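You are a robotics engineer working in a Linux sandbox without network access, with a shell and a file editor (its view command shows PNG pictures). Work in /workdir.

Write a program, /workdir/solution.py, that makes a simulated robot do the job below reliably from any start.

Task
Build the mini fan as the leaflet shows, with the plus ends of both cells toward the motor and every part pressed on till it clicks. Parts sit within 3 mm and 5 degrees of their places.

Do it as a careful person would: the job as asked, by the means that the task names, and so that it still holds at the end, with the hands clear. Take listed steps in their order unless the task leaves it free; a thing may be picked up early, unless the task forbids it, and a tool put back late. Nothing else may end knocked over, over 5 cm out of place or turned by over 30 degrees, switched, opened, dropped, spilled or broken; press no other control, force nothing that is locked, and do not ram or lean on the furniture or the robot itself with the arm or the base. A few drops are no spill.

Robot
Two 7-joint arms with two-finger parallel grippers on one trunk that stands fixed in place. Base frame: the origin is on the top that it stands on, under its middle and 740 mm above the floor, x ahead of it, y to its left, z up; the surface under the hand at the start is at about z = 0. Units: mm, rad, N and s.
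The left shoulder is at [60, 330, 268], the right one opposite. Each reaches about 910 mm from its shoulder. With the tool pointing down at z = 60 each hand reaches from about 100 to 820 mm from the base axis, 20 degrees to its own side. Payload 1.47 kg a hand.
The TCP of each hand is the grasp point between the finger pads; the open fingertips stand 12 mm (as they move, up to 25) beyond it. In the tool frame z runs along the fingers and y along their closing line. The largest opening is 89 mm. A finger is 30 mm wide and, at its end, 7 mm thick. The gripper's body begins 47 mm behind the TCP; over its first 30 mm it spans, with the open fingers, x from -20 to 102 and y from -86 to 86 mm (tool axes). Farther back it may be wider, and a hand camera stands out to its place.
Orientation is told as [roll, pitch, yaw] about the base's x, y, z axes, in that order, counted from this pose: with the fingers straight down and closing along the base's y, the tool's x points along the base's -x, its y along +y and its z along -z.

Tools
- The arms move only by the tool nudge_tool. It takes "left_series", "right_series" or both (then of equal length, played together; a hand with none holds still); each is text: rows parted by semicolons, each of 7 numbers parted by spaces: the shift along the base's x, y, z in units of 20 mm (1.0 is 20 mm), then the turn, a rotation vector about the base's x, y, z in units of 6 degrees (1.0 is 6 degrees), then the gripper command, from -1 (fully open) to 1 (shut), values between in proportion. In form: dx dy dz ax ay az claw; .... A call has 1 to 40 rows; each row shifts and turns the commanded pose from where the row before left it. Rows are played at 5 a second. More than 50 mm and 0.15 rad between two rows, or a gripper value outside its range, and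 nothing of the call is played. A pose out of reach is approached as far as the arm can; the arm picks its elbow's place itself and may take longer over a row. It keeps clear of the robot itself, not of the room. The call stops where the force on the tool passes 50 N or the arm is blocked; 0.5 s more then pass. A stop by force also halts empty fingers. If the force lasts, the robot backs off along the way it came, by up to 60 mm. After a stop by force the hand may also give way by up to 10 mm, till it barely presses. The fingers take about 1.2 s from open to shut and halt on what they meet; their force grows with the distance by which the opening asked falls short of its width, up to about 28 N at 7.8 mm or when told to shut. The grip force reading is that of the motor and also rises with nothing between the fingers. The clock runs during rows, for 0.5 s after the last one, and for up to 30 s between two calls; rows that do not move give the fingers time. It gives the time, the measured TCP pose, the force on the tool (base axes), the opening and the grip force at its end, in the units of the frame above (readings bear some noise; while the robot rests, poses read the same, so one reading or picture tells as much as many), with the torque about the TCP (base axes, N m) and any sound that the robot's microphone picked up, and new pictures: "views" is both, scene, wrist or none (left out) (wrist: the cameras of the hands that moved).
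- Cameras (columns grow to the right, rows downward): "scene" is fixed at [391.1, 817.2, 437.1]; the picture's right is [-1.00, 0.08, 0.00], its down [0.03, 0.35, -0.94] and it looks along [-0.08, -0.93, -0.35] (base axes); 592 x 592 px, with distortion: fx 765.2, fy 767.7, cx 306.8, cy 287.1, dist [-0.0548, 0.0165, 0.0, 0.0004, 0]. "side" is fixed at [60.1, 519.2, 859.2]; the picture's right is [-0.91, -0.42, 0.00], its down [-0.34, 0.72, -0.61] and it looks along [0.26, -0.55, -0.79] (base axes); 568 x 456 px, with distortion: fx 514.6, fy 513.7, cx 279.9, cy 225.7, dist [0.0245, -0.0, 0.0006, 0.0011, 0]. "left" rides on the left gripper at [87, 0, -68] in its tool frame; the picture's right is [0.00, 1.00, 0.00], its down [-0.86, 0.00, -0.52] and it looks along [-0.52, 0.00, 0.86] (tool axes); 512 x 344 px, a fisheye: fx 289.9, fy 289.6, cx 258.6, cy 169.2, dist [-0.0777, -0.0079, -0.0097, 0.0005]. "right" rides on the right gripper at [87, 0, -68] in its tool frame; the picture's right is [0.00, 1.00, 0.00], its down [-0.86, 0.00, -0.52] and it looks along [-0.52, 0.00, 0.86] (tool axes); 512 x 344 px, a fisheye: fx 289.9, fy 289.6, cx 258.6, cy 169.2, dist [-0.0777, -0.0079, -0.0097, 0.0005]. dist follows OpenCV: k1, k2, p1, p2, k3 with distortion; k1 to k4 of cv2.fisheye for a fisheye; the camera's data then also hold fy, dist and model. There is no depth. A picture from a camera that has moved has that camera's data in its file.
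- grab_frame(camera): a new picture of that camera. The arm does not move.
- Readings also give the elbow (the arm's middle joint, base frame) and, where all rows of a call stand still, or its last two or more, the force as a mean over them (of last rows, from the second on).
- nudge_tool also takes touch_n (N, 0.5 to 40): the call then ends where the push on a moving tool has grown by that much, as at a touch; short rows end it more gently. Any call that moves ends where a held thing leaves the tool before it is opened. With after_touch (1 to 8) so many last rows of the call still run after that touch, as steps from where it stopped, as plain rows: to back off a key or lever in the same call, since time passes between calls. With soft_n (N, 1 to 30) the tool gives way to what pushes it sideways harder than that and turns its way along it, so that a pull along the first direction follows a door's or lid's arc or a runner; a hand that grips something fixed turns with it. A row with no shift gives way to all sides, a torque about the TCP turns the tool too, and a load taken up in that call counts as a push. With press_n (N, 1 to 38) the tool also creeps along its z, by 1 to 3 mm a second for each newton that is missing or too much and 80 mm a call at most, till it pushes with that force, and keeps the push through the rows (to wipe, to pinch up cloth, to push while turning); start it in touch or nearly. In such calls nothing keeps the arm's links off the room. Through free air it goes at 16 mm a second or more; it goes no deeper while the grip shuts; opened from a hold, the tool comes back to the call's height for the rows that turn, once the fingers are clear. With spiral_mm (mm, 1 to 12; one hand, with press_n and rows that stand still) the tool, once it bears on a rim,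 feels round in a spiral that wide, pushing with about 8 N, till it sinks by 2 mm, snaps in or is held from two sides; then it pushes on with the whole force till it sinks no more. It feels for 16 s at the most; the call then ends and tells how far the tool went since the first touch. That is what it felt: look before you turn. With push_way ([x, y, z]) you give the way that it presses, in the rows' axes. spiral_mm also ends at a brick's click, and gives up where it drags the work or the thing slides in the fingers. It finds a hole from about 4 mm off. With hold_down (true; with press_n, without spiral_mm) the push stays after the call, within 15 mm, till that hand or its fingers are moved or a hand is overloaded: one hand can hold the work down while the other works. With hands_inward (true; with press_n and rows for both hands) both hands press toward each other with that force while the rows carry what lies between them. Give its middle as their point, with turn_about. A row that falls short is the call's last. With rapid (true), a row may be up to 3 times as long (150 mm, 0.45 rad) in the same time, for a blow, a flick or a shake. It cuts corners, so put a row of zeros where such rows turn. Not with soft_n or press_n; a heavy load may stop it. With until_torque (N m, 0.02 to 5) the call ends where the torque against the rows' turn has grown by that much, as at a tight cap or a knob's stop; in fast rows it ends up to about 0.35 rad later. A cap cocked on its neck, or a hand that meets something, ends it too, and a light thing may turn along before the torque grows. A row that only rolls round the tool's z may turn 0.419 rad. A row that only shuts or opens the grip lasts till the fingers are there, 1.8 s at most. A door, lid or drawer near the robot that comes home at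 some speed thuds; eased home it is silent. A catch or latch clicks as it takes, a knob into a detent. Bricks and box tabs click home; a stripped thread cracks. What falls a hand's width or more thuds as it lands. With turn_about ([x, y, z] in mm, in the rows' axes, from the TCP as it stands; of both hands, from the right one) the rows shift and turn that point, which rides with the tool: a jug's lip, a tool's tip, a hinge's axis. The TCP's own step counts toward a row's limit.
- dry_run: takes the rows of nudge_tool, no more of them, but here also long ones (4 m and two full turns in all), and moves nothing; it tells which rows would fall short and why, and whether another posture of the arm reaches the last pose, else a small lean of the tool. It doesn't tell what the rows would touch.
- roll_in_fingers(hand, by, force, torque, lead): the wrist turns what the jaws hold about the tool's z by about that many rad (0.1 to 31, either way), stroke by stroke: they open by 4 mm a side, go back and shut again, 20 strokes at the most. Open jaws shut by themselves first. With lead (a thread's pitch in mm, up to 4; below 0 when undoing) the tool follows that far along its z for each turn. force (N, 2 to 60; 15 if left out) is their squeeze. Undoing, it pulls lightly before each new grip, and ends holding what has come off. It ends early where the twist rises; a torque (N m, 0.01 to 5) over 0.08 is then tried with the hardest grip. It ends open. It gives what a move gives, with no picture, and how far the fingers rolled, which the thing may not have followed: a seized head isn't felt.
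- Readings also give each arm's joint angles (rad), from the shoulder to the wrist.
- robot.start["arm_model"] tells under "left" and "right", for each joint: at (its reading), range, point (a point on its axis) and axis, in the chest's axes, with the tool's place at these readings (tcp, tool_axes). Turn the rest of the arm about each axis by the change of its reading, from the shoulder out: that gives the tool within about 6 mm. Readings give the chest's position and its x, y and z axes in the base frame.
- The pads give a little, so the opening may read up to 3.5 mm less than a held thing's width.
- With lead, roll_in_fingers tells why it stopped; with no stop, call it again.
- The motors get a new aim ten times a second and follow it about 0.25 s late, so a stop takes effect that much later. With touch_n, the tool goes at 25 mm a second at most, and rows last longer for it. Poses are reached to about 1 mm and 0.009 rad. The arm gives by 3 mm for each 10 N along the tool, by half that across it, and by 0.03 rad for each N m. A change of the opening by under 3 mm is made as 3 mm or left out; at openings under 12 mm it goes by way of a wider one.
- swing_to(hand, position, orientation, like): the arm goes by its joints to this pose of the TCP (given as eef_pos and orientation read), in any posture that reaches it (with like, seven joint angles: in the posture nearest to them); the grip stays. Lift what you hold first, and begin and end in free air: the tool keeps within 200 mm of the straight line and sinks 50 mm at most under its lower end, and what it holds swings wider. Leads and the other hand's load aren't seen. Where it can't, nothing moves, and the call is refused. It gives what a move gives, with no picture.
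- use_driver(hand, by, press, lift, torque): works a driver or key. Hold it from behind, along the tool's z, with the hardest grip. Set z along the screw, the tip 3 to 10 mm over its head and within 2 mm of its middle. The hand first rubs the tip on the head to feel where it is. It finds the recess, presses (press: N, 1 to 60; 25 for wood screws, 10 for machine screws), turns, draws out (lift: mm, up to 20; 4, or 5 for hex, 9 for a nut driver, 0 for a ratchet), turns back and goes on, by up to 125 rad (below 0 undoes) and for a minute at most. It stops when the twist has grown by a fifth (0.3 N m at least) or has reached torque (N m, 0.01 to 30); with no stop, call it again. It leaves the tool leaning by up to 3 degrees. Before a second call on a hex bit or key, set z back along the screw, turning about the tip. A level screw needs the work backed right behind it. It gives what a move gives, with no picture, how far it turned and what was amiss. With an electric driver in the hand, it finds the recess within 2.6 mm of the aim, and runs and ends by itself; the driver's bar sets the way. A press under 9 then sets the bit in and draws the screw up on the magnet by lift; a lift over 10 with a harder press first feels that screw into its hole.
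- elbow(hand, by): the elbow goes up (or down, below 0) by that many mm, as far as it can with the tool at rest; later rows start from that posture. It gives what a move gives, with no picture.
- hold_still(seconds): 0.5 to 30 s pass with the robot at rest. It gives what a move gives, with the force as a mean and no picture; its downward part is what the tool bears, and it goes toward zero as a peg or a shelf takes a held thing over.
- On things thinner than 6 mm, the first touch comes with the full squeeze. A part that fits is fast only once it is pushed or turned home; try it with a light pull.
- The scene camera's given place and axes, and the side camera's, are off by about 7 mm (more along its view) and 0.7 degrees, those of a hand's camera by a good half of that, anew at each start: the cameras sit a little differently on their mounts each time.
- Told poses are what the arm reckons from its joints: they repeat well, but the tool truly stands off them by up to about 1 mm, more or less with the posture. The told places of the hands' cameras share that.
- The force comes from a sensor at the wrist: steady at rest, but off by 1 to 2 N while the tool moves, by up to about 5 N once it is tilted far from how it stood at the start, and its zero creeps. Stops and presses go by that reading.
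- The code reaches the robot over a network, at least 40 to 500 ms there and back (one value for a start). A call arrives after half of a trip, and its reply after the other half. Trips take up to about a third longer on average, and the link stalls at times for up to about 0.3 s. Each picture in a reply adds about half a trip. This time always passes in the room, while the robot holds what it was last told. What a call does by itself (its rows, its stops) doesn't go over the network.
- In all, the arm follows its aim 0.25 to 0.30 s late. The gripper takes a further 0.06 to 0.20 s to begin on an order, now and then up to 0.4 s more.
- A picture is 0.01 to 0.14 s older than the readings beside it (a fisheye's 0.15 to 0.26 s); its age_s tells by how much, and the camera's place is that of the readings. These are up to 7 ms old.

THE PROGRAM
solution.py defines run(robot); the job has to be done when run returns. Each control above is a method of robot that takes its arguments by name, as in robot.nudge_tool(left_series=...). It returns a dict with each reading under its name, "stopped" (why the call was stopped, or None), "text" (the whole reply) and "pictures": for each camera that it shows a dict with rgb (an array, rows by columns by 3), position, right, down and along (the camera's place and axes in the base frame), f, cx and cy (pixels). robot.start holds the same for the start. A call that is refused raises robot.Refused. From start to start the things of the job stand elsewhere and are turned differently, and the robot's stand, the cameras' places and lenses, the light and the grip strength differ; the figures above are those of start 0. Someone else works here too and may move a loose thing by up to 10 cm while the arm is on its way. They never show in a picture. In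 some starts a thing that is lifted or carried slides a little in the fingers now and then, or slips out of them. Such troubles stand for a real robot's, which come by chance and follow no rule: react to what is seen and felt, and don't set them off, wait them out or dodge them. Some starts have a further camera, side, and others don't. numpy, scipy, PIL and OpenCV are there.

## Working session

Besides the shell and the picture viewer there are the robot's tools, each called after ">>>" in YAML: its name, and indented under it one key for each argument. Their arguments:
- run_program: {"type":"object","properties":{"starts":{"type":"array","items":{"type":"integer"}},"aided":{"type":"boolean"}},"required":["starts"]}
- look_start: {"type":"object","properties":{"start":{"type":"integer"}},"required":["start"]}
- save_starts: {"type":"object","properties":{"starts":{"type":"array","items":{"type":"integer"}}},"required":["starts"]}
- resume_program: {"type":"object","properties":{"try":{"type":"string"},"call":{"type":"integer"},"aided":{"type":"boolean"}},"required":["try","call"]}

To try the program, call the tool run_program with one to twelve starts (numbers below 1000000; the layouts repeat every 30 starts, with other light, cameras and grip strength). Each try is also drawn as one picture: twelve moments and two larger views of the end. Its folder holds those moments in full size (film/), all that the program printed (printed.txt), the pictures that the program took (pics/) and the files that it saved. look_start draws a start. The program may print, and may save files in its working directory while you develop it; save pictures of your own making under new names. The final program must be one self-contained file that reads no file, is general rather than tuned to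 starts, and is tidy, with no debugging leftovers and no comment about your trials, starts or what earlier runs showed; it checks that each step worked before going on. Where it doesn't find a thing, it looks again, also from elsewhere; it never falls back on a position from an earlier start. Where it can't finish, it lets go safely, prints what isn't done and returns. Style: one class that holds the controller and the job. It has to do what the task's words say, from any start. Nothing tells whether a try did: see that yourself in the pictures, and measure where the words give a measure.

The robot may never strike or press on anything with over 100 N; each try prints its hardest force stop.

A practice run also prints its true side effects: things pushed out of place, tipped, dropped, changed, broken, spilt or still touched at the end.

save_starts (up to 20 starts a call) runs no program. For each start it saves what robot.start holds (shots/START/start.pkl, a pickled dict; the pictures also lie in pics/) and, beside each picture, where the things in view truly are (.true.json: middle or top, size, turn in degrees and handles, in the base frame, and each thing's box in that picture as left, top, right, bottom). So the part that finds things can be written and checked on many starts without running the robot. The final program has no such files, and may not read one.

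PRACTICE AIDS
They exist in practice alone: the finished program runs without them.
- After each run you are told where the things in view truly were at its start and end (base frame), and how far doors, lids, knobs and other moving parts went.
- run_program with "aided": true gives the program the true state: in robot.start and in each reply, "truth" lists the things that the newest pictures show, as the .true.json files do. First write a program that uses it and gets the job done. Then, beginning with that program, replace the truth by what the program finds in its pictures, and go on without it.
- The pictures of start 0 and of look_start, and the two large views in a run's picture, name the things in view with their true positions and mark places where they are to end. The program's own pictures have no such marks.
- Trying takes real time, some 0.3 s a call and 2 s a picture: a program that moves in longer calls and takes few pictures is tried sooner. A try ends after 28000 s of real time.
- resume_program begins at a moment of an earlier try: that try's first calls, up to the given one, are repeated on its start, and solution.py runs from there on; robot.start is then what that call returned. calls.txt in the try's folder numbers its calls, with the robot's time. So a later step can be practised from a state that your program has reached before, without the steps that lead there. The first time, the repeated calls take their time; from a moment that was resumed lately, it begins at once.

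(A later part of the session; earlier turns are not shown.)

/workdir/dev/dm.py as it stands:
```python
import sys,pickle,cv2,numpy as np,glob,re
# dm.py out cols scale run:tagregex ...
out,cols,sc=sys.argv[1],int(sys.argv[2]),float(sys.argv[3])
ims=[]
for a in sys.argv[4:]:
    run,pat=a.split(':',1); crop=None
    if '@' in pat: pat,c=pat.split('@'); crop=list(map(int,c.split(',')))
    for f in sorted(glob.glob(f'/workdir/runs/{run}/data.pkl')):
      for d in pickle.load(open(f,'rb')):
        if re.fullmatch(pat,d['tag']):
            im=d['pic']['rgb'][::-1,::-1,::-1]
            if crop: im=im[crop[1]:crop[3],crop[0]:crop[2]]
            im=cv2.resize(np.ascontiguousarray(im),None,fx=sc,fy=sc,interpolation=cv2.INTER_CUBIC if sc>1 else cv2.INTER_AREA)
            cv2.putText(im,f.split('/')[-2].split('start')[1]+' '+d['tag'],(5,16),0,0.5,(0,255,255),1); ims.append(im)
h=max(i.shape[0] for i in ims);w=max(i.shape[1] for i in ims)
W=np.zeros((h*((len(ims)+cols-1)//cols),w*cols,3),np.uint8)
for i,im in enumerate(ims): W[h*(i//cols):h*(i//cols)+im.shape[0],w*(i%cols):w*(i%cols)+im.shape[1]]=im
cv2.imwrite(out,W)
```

```bash
cd /workdir && grep -E "reach|'name'|!!" runs/021_start0/log.txt | grep -v "fall short" | cut -c1-400; grep -h "'name'" runs/021_start[349]/log.txt | cut -c1-300; grep "fall short" runs/021_start0/log.txt | cut -c20-260 | sed 's/[0-9]\+/N/g' | sort | uniq -c | sort -rn | head -8; python dev/dm.py m1.png 4 2 '021_start0:0_TEST@176,90,336,290'
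```

```text
76.4 reach (230, -100) ['+++', '++-', '+++', '+++', '+++', '--+', '--+', '+++']
76.4 reach (250, 0) ['+++', '+++', '+++', '+++', '--+', '+++', '+++', '+++']
76.4 reach (330, -150) ['+++', '+++', '+++', '+++', '+++', '+-+', '+++', '+++']
76.4 reach (400, -100) ['+++', '+++', '+++', '+++', '+++', '+++', '+++', '+++']
76.4 reach (420, 0) ['+++', '--+', '+++', '+++', '+++', '+++', '+++', '+++']
76.4 reach (440, -200) ['+++', '+++', '+++', '+++', '+++', '+++', '+++', '+++']
106.7 {'name': 'fan motor', 'centre': [227.0, -6.0, 35.0], 'size': [20.0, 15.0, 34.0], 'yaw': -90.0, 'tilt': 90, 'foot_top_z': [24.0, 46.0]}
123.2 {'name': 'fan motor', 'centre': [304.0, 109.0, 42.0], 'size': [20.0, 15.0, 34.0], 'yaw': -143.0, 'tilt': 0, 'foot_top_z': [25.0, 59.0]}
115.4 {'name': 'fan motor', 'centre': [214.0, -34.0, 42.0], 'size': [20.0, 15.0, 34.0], 'yaw': -64.0, 'tilt': 0, 'foot_top_z': [25.0, 59.0]}
147.4 {'name': 'fan motor', 'centre': [280.0, 20.0, 42.0], 'size': [20.0, 15.0, 34.0], 'yaw': -89.0, 'tilt': 0, 'foot_top_z': [25.0, 59.0]}
      3 right hand would fall short: row N, N (row N: the arm would meet the robot's body; short by N.N mm and N.N rad; another posture of the arm reaches the last pose)
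      2 right hand would fall short: row N, N (row N: the arm would meet the robot's body; short by N.N mm and N.N rad; no clear posture reaches the last pose from here; it does with the tool turned by [N.N, N.N, N.N] rad about the base axes)
      1 right hand would fall short: row N, N, N (row N: the arm would meet the robot's body; short by N.N mm and N.N rad; no clear posture reaches the last pose from here; it does with the tool turned by [-N.N, N.N, -N.N] rad about the base 
      1 right hand would fall short: row N, N (row N: the arm would meet the robot's body; short by N.N mm and N.N rad; no clear posture reaches the last pose from here; it does with the tool turned by [-N.N, -N.N, -N.N] rad about the base a
      1 right hand would fall short: row N, N (row N: the arm is stretched; short by N.N mm and N.N rad; no clear posture reaches the last pose from here; it does with the tool turned by [N.N, -N.N, N.N] rad about the base axes)
      1 right hand would fall short: row N, N (row N: the arm is stretched; short by N.N mm and N.N rad; no clear posture reaches the last pose from here; it does with the tool turned by [N.N, -N.N, -N.N] rad about the base axes)
      1 right hand would fall short: row N (row N: the arm would meet the robot's body; short by N.N mm and N.N rad; no clear posture reaches the last pose from here; it does with the tool turned by [N.N, N.N, N.N] rad about the base axes)
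```

View /workdir/m1.png

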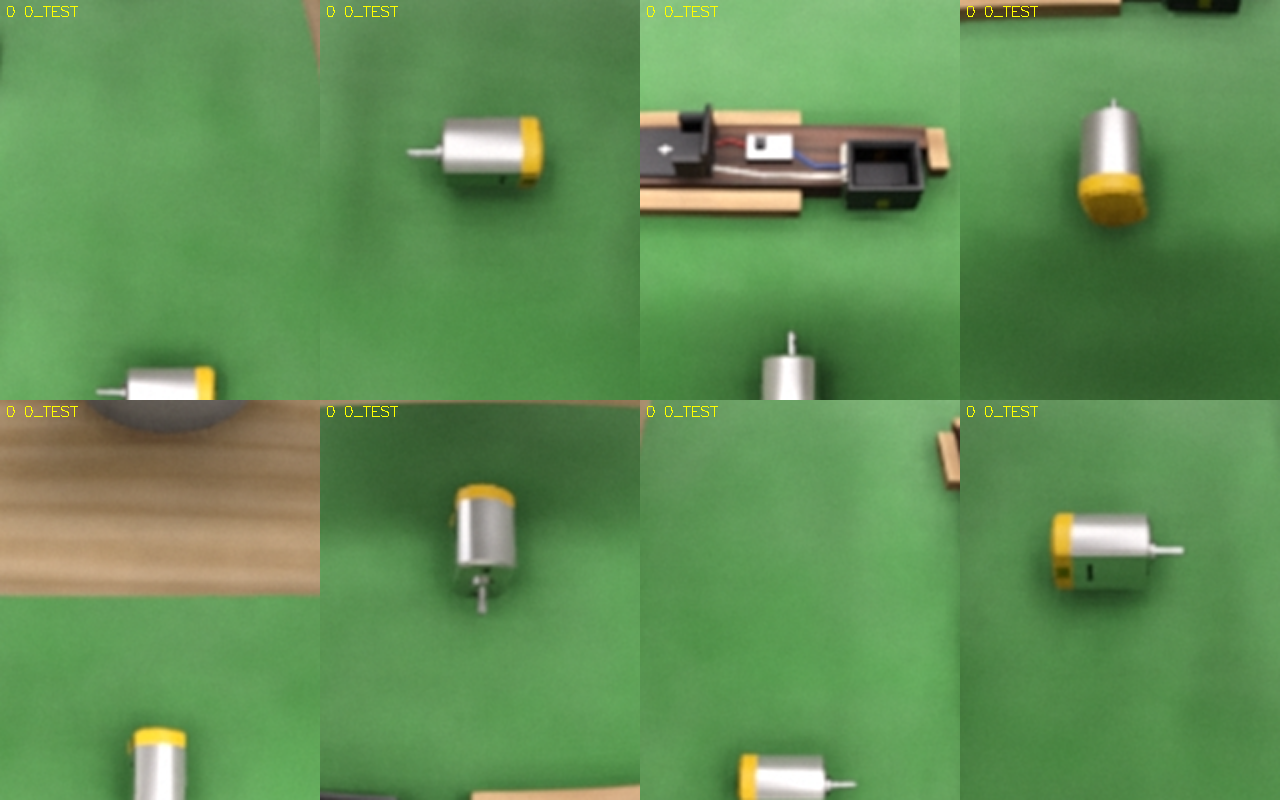

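```bash
cd /workdir; ls; ls dev; wc -l dev/main.py; cat dev/mk.sh; cat dev/wrap.py
```

```text
__pycache__
cal.pkl
corr0.npy
dev
m1.png
m2.png
m3.png
m4.png
m_side.png
pics
runs
shots
show_truth.py
show_truth2.py
solution.py
start0
t.py
t2.py
t3.py
t4.py
vc0.pkl
aided1.py
aided2.py
base.py
data.py
dm.py
geo.py
kin.py
lg.sh
main.py
main_v1.py
mk.sh
mont.py
p.sh
sm.py
v1.py
vis.py
wrap.py
x_lie.py
x_yaw.py
872 dev/main.py
#!/bin/sh
cd /workdir; cat dev/main.py dev/wrap.py "$@" > solution.py; python -m py_compile solution.py && wc -l solution.py


# ======== development harness (not part of the final program) ========
import pickle, traceback, sys, time
_LOG = open('log.txt', 'w'); _PICS = []; _B = []
def L(*a):
    t = _B[0].reading.get('time_s') if _B else ''
    print(t, *a, file=_LOG, flush=True)
def _fmt(x):
    if isinstance(x, np.ndarray) and x.shape == (4, 4):
        return 'P(%.1f,%.1f,%.1f|%.1f,%.1f,%.1f)' % (*x[:3, 3], *Rotation.from_matrix(x[:3, :3]).as_euler('xyz', degrees=True))
    if isinstance(x, np.ndarray): return str(x.round(2).tolist()) if x.size < 30 else 'arr'
    if isinstance(x, (float, np.floating)): return '%.2f' % x
    if isinstance(x, Record): return getattr(x, 'name', None) or ('blob' + str(x.xy.round().tolist()) + '%.0fx%.0f' % (x.length, x.breadth) if hasattr(x, 'xy') else 'view')
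    if isinstance(x, (list, tuple)): return '[' + ','.join(map(_fmt, x[:6])) + ']'
    return str(x)
class _Proxy:
    def __init__(s, r): s.r = r; s.start = r.start; s.Refused = r.Refused
    def __getattr__(s, n):
        def f(**k):
            try: rep = getattr(s.r, n)(**k)
            except s.r.Refused as e: L('REFUSED', n, str(e)[:300]); raise
            for l in rep['text'].split('\n'):
                if l.startswith('heard') or 'stopped' in l or 'out of reach' in l or 'fall short' in l: L('   !!', n, l[:260])
            if n == 'swing_to': L('   swing', k['hand'], _B[0].reading[k['hand'] + '_joint angles'], '->', rep[k['hand'] + '_joint angles'], rep[k['hand'] + '_eef_pos'])
            if n == 'grab_frame':
                b = _B[0]; tag = '%d_%s' % (len(b.done), sys._getframe(3).f_code.co_name)
                _PICS.append(dict(tag=tag, hand=k['camera'], pic=rep['pictures'][k['camera']], truth=rep.get('truth'), mount=b.arm.mount.copy(), floor=b.arm.floor, stick=b.arm.stick,
                                  state={a: v for a, v in b.reading.items() if a not in ('pictures', 'truth')}))
                nm = PARTS[min(len(b.done), 6)].name.split()[-1]
                L('   pic', len(_PICS) - 1, tag, [(t['centre'], t['yaw'], t['tilt'], t['foot_top_z'][0]) for t in rep.get('truth') or [] if nm in t['name']])
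            if n == 'nudge_tool' and sys._getframe(4).f_code.co_name == 'push':
                fr = sys._getframe(4).f_locals; h = _B[0].arm.name
                off = np.array(rep[h + '_eef_pos']) - fr['home'][:3, 3]; F = np.array(rep[h + '_contact_force']) - fr['idle']
                _STEPS.append('%.1f:%.0f' % (off[2], F[2]) + ('(%.1f,%.1f|%.0f,%.0f|%.2f,%.2f)' % (*off[:2], *F[:2], *rep[h + '_ft_torque'][:2]) if np.linalg.norm(F) > 1.5 else ''))
            return rep
        return f
_STEPS = []
def _trace(name, extra=None):
    g = getattr(FanBuilder, name)
    def f(self, *a, **k):
        r = g(self, *a, **k)
        if name != 'fit' or sys._getframe(1).f_code.co_name != '<genexpr>':
            L(name, ' '.join(map(_fmt, a)) if name != 'adjust' else len(a[0]), '=>', _fmt(r), extra(self) if extra else '')
        return r
    setattr(FanBuilder, name, f)
def _steps(s):
    t = ' '.join(_STEPS); _STEPS.clear(); return t
for _n in ('sight_stick', 'sight', 'locate', 'fit', 'insert', 'set_down', 'press', 'build_in', 'sits'): _trace(_n)
_trace('push', _steps)
_trace('adjust', lambda s: _fmt(s.arm.stick) + ' ' + str(np.r_[s.arm.mount[:3], np.degrees(s.arm.mount[3:])].round(2).tolist()))
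_trace('feel_board', lambda s: '%.2f' % s.arm.floor)
for _n in ('pick', 'check_hold'): _trace(_n, lambda s: _fmt(s.held.pose) + ' ' + _fmt(s.pose) + ' w%.1f' % s.read('opening') if s.held else 'EMPTY')
def run(robot):
    b = FanBuilder(_Proxy(robot)); _B.append(b)
    try: TEST(b) if 'TEST' in globals() else b.run()
    except Exception: L(traceback.format_exc()); print('CRASH', traceback.format_exc()[-600:])
    finally:
        L('END done', len(b.done)); pickle.dump(_PICS, open('data.pkl', 'wb'))
```

```bash
cd /workdir; sed -n 1,450p dev/main.py
```

```text
"""Builds the mini fan: motor, dish, propeller, cage, two cells and the cover go onto the stick.

Poses are 4 x 4 matrices in the base frame, in mm.  A hand's pose has its origin at the TCP, z up the
fingers, y along their closing line and x the way its camera looks.  The stick's pose has its origin
on the board under the middle of the cell holder and x toward the motor.  A part's pose has the
stick's axes once the part is home.
"""
import math
import re
from itertools import product
from types import SimpleNamespace as Record

import cv2
import numpy as np
from scipy.optimize import least_squares
from scipy.spatial.transform import Rotation

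UP = np.array([0.0, 0.0, 1.0])


def frame(position=(0, 0, 0), turn=(0, 0, 0)):
    pose = np.eye(4)
    pose[:3, :3], pose[:3, 3] = Rotation.from_rotvec(turn).as_matrix(), position
    return pose


def spin(angle):
    return frame(turn=angle * UP)


def placed(pose, points):
    return np.asarray(points, float) @ pose[:3, :3].T + pose[:3, 3]


def wrap(angle):
    return (angle + math.pi) % math.tau - math.pi


def heading(pose):
    return math.atan2(pose[1, 0], pose[0, 0])


def tilt(pose):
    return math.acos(min(pose[2, 2], 1))


def shortest_turn(start, end):
    """The rotation vector that takes one unit vector to another."""
    axis = np.cross(start, end)
    return axis * math.atan2(np.linalg.norm(axis), start @ end) / max(np.linalg.norm(axis), 1e-9)


def rings(*levels, flats=99):
    """Points on level circles, each given as (radius, height), cut off by two flats."""
    angle = np.linspace(0, math.tau, 48, endpoint=False)
    return np.vstack([np.c_[r * np.cos(angle), np.clip(r * np.sin(angle), -flats, flats), np.full(48, z)]
                      for r, z in levels])


def corners(x, y, *heights):
    return np.array([[i * x, j * y, z] for z in heights for i, j in ((1, 1), (-1, 1), (-1, -1), (1, -1))], float)


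# How far a fit may move a part, along and about its own axes.
LEVEL = (3, 3, 0.05, 0.002, 0.002, 0.1)
LOOSE = (10, 10, 10, 0.4, 0.4, 0.4)
SEATED = (1, 1, 2, 0.05, 0.1, 0.1)
HELD_BY_FLATS = (3, 0.5, 3, 0.004, 0.15, 0.004)
HELD_BY_RIM = (3, 2, 3, 0.04, 0.15, 0.15)

# The parts, in the leaflet's order.
#   shapes: convex pieces of one colour: a solid's outline, a rib or a seam within it, a flat face or hole
#   blob: height, length and breadth of the first shape seen from above
#   rests: heights of the origin when the part lies level;  free: the axis that it is round about
#   width, hold, slack: the opening, the TCP's height over the origin and the part's play when it is held
#   seat: its place on the stick;  entry: how far above that it first touches
#   guided: below this height it keeps its way by itself;  gentle: the most that it is pushed with till then
#   top, thumb: the height and the opening at which the fingertips press it home
CELL = dict(shapes=[("solid", "blue", rings((7, -25), (7, 14))[:, ::-1]),
                    ("solid", "grey", rings((7, 14), (7, 23.8))[:, ::-1]),
                    ("seam", "blue", rings((7, 14))[np.arange(7, -8, -1), ::-1])],
            blob=(7, 42, 15), rests=[7], free=0, width=14, hold=21.5, slack=HELD_BY_FLATS,
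            entry=14, guided=7.5, gentle=3.5, top=7, thumb=0)
PARTS = [
    Record(name="motor", seat=(115.5, -8, 3),
           shapes=[("face", "grey", rings((10, 24), flats=7.2)),
                   ("solid", "warm", rings((9.9, 0), (9.9, 3), flats=7.7))],
           blob=(24, 20, 15), rests=[0], free=None, width=15, hold=42, slack=HELD_BY_FLATS,
           entry=13, guided=5, gentle=11, top=24.6, thumb=8),
    Record(name="dish", seat=(115.5, -8, 16),
           shapes=[("solid", "pink", rings((29, 0), (29, 7.4), (25.7, 11.6))),
                   ("hole", "pink", corners(9.8, 7.75, 2.8)),
                   ("rib", "pink", corners(1.25, 4.5, 0, 2.8) + [0, 17, 0]),
                   ("rib", "pink", corners(1.25, 4.5, 0, 2.8) - [0, 17, 0])],
           blob=(6, 60, 58), rests=[0], free=None, width=58, hold=23.7, slack=HELD_BY_RIM,
           entry=12, guided=5, gentle=7, top=11.6, thumb=48),
    Record(name="propeller", seat=(115.5, -8, 30),
           shapes=[("solid", "teal", rings((22.9, 0.8), (22.9, 7)))],
           blob=(12, 47, 45), rests=[0, 10], free=2, width=46, hold=25, slack=HELD_BY_RIM,
           entry=7, guided=3.3, gentle=7, top=11, thumb=0),
    Record(name="cage", seat=(115.5, -8, 24),
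           shapes=[("solid", "warm", rings((29.7, 0), (29.7, 6), (29.6, 16), (20.6, 21.8)))],
           blob=(10, 64, 60), rests=[0], free=2, width=59, hold=23.5, slack=HELD_BY_RIM,
           entry=5, guided=2.8, gentle=7, top=22, thumb=0),
    Record(name="first cell", seat=(28, 0, 19.3), **CELL),
    Record(name="second cell", seat=(-28, 0, 19.3), **CELL),
    Record(name="cover", seat=(0, 0, 9.9),
           shapes=[("solid", "warm", corners(59.3, 13.05, 0, 18.8))],
           blob=(10, 122, 31), rests=[0], free=None, width=26, hold=31, slack=HELD_BY_FLATS,
           entry=16, guided=3.3, gentle=6, top=19.6, thumb=0),
]
SIGNS = np.array([[x, 0, 11.5] for x in (38.2, 17.87, -17.87, -38.2)])  # + and - in the cell holder
STICK = Record(middle=34, length=225, breadth=42, height=26, head=46)  # with its cradle; head: the finished guard
BOARD_THICKNESS = 25
FULL_OPENING = 88.7
MAP = np.stack(np.meshgrid(np.arange(20., 580), np.arange(-520., 520), indexing="ij"), -1)  # 1 mm a cell


class FanBuilder:
    def __init__(self, robot):
        self.robot = robot
        self.reading = robot.start
        self.arms = [Record(name=name, side=side, shoulder=np.array([60.0, 330 * side]), claw=-1, parked=False,
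                            mount=np.zeros(6), floor=BOARD_THICKNESS, stick=None)
                     for name, side in (("left", 1), ("right", -1))]
        self.sounds = []
        self.done = []
        self.held = None
        self.board = None
        self.wide_view = None
        self.near_views = []

    # ------------------------------------------------------------------ moving

    def read(self, name):
        return np.array(self.reading[f"{self.arm.name}_{name}"], float)

    @property
    def pose(self):
        return frame(self.read("eef_pos"), Rotation.from_euler("xyz", self.read("orientation")).as_rotvec())

    def call(self, control, **arguments):
        """Works a control, and keeps the readings and the sounds of its reply."""
        reply = getattr(self.robot, control)(**arguments)
        if "left_eef_pos" in reply:
            self.reading = reply
        for line in reply["text"].splitlines():
            if line.startswith("heard"):
                self.sounds += re.findall("snap|pop", line)
        return reply

    def clicked(self):
        return self.sounds.count("snap") > self.sounds.count("pop")

    @staticmethod
    def fingertip(opening):
        """How far the fingertips stand beyond the TCP."""
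        return math.sqrt(55 ** 2 - (opening / 2 - 8.9) ** 2) - 30

    def bearing(self, point):
        """The way from the shoulder to a point, counted toward the other arm."""
        x, y = point[:2] - self.arm.shoulder
        return math.atan2(-self.arm.side * y, x)

    def wrist(self, pose):
        """The last joint's angle at this pose, with the elbow straight up."""
        return wrap(self.bearing(pose[:3, 3]) - math.pi + self.arm.side * heading(pose))

    def rows(self, start, end, step=30, turn_step=0.13):
        """Rows for a straight way between two poses, turning the way round that the wrist allows."""
        turn = wrap(heading(end) - heading(start))
        if abs(turn) > 0.3:
            drift = self.bearing(end[:3, 3]) - self.bearing(start[:3, 3])
            wrist = self.read("joint angles")[6] + drift + self.arm.side * turn
            if abs(wrist) > math.pi:
                turn -= self.arm.side * math.copysign(math.tau, wrist)
        lean, last = (Rotation.from_matrix((spin(-heading(p)) @ p)[:3, :3]).as_rotvec() for p in (start, end))
        shift = end[:3, 3] - start[:3, 3]
        count = 1 + int(max(np.linalg.norm(shift) / step, (abs(turn) + np.linalg.norm(last - lean)) / turn_step))
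        t = np.linspace(0, 1, count + 1)[:, None]
        way = Rotation.from_rotvec((heading(start) + t * turn) * UP) * Rotation.from_rotvec(lean + t * (last - lean))
        return [np.r_[shift / count, turn] for turn in (way[1:] * way[:-1].inv()).as_rotvec()]

    def series(self, rows):
        units = np.array([20] * 3 + [math.radians(6)] * 3)
        text = ";".join(" ".join(f"{value:.5f}" for value in (*(row / units), self.arm.claw)) for row in rows)
        return {f"{self.arm.name}_series": text}

    def play(self, rows, **options):
        """Plays rows; False if they were stopped."""
        for first in range(0, len(rows), 40):
            if self.call("nudge_tool", **self.series(rows[first:first + 40]), **options)["stopped"]:
                return False
        return True

    def shift(self, by):
        return self.play([np.r_[by, 0, 0, 0]])

    def move(self, target, step=30, **options):
        """Goes straight to a pose and comes to rest; False if a touch or the loss of the load cut it short."""
        for _ in range(2):
            if self.play(self.rows(self.pose, target, step) + [np.zeros(6)] * 2, **options):
                return True
            if options or self.held:
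                return False
        raise RuntimeError(f"the {self.arm.name} arm is blocked")

    def land(self, target, **options):
        """As move, and takes out what error is left."""
        if not self.move(target, step=10, **options):
            return False
        for _ in range(2):
            error = target[:3, 3] - self.pose[:3, 3]
            if np.abs(error).max() < 0.5 or np.linalg.norm(error) > 4:
                break
            self.shift(error)
        return np.linalg.norm(target[:3, 3] - self.pose[:3, 3]) < 4

    def rise(self, height, step=20):
        """Goes straight up until the TCP is at least this far over the board."""
        lack = self.arm.floor + height - self.pose[2, 3]
        return lack < 1 or self.move(frame(lack * UP) @ self.pose, step)

    def grip(self, opening):
        self.arm.claw = max(1 - 2 * opening / FULL_OPENING, -1)
        self.shift(np.zeros(3))

    def in_reach(self, *poses):
        rows = [row for start, end in zip((self.pose, *poses), poses) for row in self.rows(start, end, 60, 0.6)]
        return "fall short" not in self.call("dry_run", **self.series(rows))["text"]

    def swing(self, target):
        """Takes the empty hand to an upright pose high over the board, with the elbow straight up."""
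        self.rise(135)
        position = target[:3, 3]
        stretch = np.linalg.norm(position[:2] - self.arm.shoulder)
        like = [self.bearing(position), (stretch - 450) / 280, 0, 2.3, 0, 1.1, self.wrist(target)]
        try:
            self.call("swing_to", hand=self.arm.name, position=position.tolist(),
                      orientation=[0, 0, heading(target)], like=like)
        except self.robot.Refused:
            self.move(target)

    def stand(self, xy, height, yaw):
        """An upright pose over a place, kept clear of the arm's own column."""
        out = np.asarray(xy[:2], float) - self.arm.shoulder
        out *= max(1, 235 / np.linalg.norm(out))
        return frame([*(self.arm.shoulder + out), self.arm.floor + height], yaw * UP)

    def park(self):
        """Goes up, clear of the leaflet, and out to the side."""
        if self.arm.parked:
            return
        self.rise(110)
        high = self.pose
        high[0, 3], high[2, 3] = min(high[0, 3], 400), max(high[2, 3], 345)
        self.move(high, step=45)
        self.swing(frame([280, 520 * self.arm.side, 340], self.arm.side * math.pi / 2 * UP))
        self.arm.parked = True

    def use(self, arm):
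        if arm is not self.arm:
            self.park()
        self.arm = arm
        if arm.parked:
            arm.parked = False
            self.overview()

    # ------------------------------------------------------------------ seeing

    def look(self):
        self.call("hold_still", seconds=0.5)
        return self.view_of(self.call("grab_frame", camera=self.arm.name)["pictures"][self.arm.name])

    def view_of(self, picture):
        """A picture with its camera and its colours, which are balanced on the green of the board."""
        rgb = picture["rgb"].astype(np.float32)
        soft = cv2.GaussianBlur(rgb, (0, 0), 0.8) + 8
        red, blue = np.log(soft[..., 0] / soft[..., 1]), np.log(soft[..., 2] / soft[..., 1])
        green = (red < -0.2) & (blue < -0.15) & (soft[..., 1] > 60)
        light = soft.max(2) / 165
        if green.mean() > 0.02:
            red -= np.median(red[green]) + 0.45
            blue -= np.median(blue[green]) + 0.52
            light *= 165 / np.median(soft[..., 1][green])
        tint, hue = np.hypot(red, blue), np.degrees(np.arctan2(blue, red))

        def sector(low, high, least):
            return (hue > low) & (hue < high) & (tint > least)

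        def strong(image, share):
            return image > share * cv2.dilate(image, np.ones((15, 15)))

        masks = dict(board=sector(-143, -120, 0.25), teal=sector(-180, -144, 0.3), pink=sector(5, 50, 0.25),
                     warm=sector(-100, -25, 0.45) & (light > 0.28),
                     blue=sector(95, 170, 0.25) & strong(soft[..., 2] - soft[..., 0], 0.25),
                     grey=strong(light * (tint < 0.17), 0.56) & (light > 0.42))
        told = np.eye(4)
        told[:3] = np.c_[picture["right"], picture["down"], picture["along"], picture["position"]]
        return Record(rgb=rgb, masks={name: mask.astype(np.float32) for name, mask in masks.items()},
                      told=told, arm=self.arm, hand=self.pose, dist=picture["dist"],
                      f=np.array([picture["f"], picture["fy"]]), centre=np.array([picture["cx"], picture["cy"]]))

    @staticmethod
    def camera(view):
        return view.told @ frame(view.arm.mount[:3], view.arm.mount[3:])

    def project(self, view, points):
        seen = placed(np.linalg.inv(self.camera(view)), points)
        radius = np.maximum(np.hypot(seen[..., 0], seen[..., 1]), 1e-9)
        angle = np.arctan2(radius, seen[..., 2])
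        bent = np.where(angle < 1.05, angle * np.polyval([*view.dist[::-1], 1], angle ** 2), 9)
        return view.centre + view.f * seen[..., :2] * (bent / radius)[..., None]

    @staticmethod
    def sample(image, pixels):
        return cv2.remap(image, pixels.astype(np.float32), None, cv2.INTER_LINEAR)

    def plan(self, view, image, height):
        """An image of a view laid out on the map, for things at this height over the board."""
        points = np.dstack([MAP, np.full(MAP.shape[:2], view.arm.floor + height)])
        return self.sample(image, self.project(view, points))

    @staticmethod
    def blobs(mask):
        """Middle, length, breadth and heading of each patch on the map."""
        for contour in cv2.findContours(mask.astype(np.uint8), cv2.RETR_EXTERNAL, cv2.CHAIN_APPROX_SIMPLE)[0]:
            box = cv2.boxPoints(cv2.minAreaRect(contour))[:, ::-1] + MAP[0, 0]
            short, long = sorted((box[1] - box[0], box[2] - box[1]), key=np.linalg.norm)
            yield Record(xy=box.mean(0), length=np.linalg.norm(long) + 1, breadth=np.linalg.norm(short) + 1,
                         yaw=math.atan2(long[1], long[0]))

    @staticmethod
    def on_map(image, points):
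        cell = np.clip(np.rint(np.asarray(points)[..., :2] - MAP[0, 0]), 0, np.array(image.shape) - 1).astype(int)
        return image[cell[..., 0], cell[..., 1]]

    def clearance(self, views):
        """For each place on the map, how far the bare board reaches round it."""
        bare = np.any([self.plan(view, view.masks["board"], 0) > 0.5 for view in views], 0).astype(np.uint8)
        return cv2.distanceTransform(cv2.medianBlur(bare, 3), cv2.DIST_L2, 3)

    def free_spot(self, views, near, radius):
        cost = np.linalg.norm(MAP - near[:2], axis=2) + 50 * np.maximum(radius - self.clearance(views), 0)
        cost += 5 * np.maximum(np.abs(np.linalg.norm(MAP - self.arm.shoulder, axis=2) - 420) - 170, 0)
        return MAP[np.unravel_index(cost.argmin(), cost.shape)]

    def overview(self, number=0):
        x, y, yaw = ((270, 60, 0), (270, 220, 0), (300, -80, 0), (330, 60, math.pi))[number]
        self.swing(frame([x, y * self.arm.side, 300], yaw * UP))
        self.grip(FULL_OPENING)
        self.wide_view = self.look()

    # ------------------------------------------------------------------ the stick and the cameras

    def sight_stick(self, view):
        """The stick's rough pose: the long thing on the board, with its white switch toward the motor."""
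        bare = (self.plan(view, view.masks["board"], 0) > 0.5).astype(np.uint8)
        contours = cv2.findContours(bare, cv2.RETR_EXTERNAL, cv2.CHAIN_APPROX_SIMPLE)[0]
        if not contours:
            return None
        self.board = cv2.fillConvexPoly(np.zeros_like(bare), cv2.convexHull(max(contours, key=cv2.contourArea)), 1)
        things = cv2.erode(self.board, np.ones((9, 9))) & (self.plan(view, view.masks["board"], 8) < 0.5)
        white = cv2.blur(self.plan(view, view.masks["grey"] * view.rgb.mean(2), 14), (9, 9))
        for blob in self.blobs(cv2.morphologyEx(things, cv2.MORPH_OPEN, np.ones((5, 5)))):
            if abs(blob.length - STICK.length) < 30 and abs(blob.breadth - STICK.breadth) < 20:
                poses = [frame([*blob.xy, self.arm.floor], yaw * UP) @ frame([-STICK.middle, 0, 0])
                         for yaw in (blob.yaw, blob.yaw + math.pi)]
                switch = [[x, y, 0] for x in range(67, 88, 2) for y in (-4, 0, 4)]
                return max(poses, key=lambda pose: self.on_map(white, placed(pose, switch)).max())
        return None

    def signs(self, view, reach):
        """The signs of the cell holder that a view shows, as (view, sign, pixel), sought this far round."""
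        signs = SIGNS[2 * sum(part.free == 0 for part in self.done):]
        if not len(signs):
            return []
        scale = 3
        half = np.array([reach + 48, reach + 12]) * scale
        cells = np.stack(np.indices(2 * half + 1), -1)

        def pixels(cells):
            points = np.concatenate([(cells - half) / scale, np.full_like(cells[..., :1], SIGNS[0, 2], float)], -1)
            return self.project(view, placed(self.arm.stick, points))

        image = self.sample(view.rgb.mean(2), pixels(cells))
        disc = cv2.getStructuringElement(cv2.MORPH_ELLIPSE, (6 * scale + 1,) * 2)
        spots = cv2.morphologyEx(cv2.GaussianBlur(image, (0, 0), 1), cv2.MORPH_TOPHAT, disc)
        spots = cv2.GaussianBlur(spots, (0, 0), 1.3 * scale) - cv2.GaussianBlur(spots, (0, 0), 3 * scale)
        spots = cv2.dilate(np.sqrt(np.maximum(spots, 0)), np.ones((5, 5)))
        n, matches = reach * scale, []
        for angle in np.radians(np.linspace(-reach, reach, 11) / 4):
            pattern = np.rint(placed(spin(angle), signs)[:, :2] * scale).astype(int) + half
            score = sum(spots[i - n:i + n + 1, j - n:j + n + 1] for i, j in pattern)
            matches.append((score.max(), pattern + np.unravel_index(score.argmax(), score.shape) - n))
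        found = []
        for sign, middle in zip(signs, max(matches, key=lambda match: match[0])[1]):
            for _ in range(4):
                distance = np.linalg.norm(cells - middle, axis=2) / scale
                inner, rim = distance <= 4, (distance > 4) & (distance < 5.2)
                slope = np.dstack([cells - middle, np.ones(image.shape)])
                rest = image - slope @ np.linalg.lstsq(slope[rim], image[rim], rcond=None)[0]
                peak = rest[inner].max()
                weight = np.maximum(rest[inner] - 0.3 * peak, 1e-9)
                middle = weight @ cells[inner] / weight.sum()
            if peak > max(20, 6 * rest[rim].std()):
                found.append((view, sign, pixels(middle)))
        return found

    def adjust(self, signs, stick_play, mount_play):
        """Moves the stick, and the camera on its mount, until the signs lie where they were seen."""
        arm, stick, mount = self.arm, self.arm.stick, self.arm.mount
        play = np.r_[stick_play * np.array([1, 1, 0.01]), mount_play * np.array([1, 1, 1.5, 0.002, 0.002, 0.002])]

        def errors(change):
            x, y, yaw, *rest = change * play
            arm.stick, arm.mount = stick @ frame([x, y, 0], yaw * UP), mount + rest
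            misses = [self.project(view, placed(arm.stick, sign)) - pixel for view, sign, pixel in signs]
            return np.r_[np.ravel(misses) / 0.3, change]

        misses = errors(least_squares(errors, np.zeros(9), loss="soft_l1").x)[:-9] * 0.3
        return np.linalg.norm(misses.reshape(-1, 2), axis=1)

    def feel_board(self, xy):
        """Takes the board's height from a touch with the fingertips."""
        opening, yaw = 30, self.arm.side * math.pi / 2
        self.swing(self.stand(xy, 135, yaw))
        self.grip(opening)
        self.move(self.stand(xy, self.fingertip(opening) + 30, yaw))
        self.move(self.stand(xy, self.fingertip(opening) + 6, yaw), step=4, touch_n=5)
        self.shift(2 * UP)
        idle = self.read("contact_force")
        for _ in range(25):
            self.shift(-1.2 * UP)
            if self.read("contact_force")[2] - idle[2] > 3:
                self.arm.floor = self.pose[2, 3] - self.fingertip(opening)
                self.rise(90)
                self.grip(FULL_OPENING)
                return
        raise RuntimeError("the board was not felt")

    def calibrate(self):
        """Finds the board's height, the stick and the camera's place on the hand."""
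        arm = self.arm
        for number in range(4):
            if number:
                self.overview(number)
            arm.stick = self.sight_stick(self.wide_view)
            if arm.stick is None:
```

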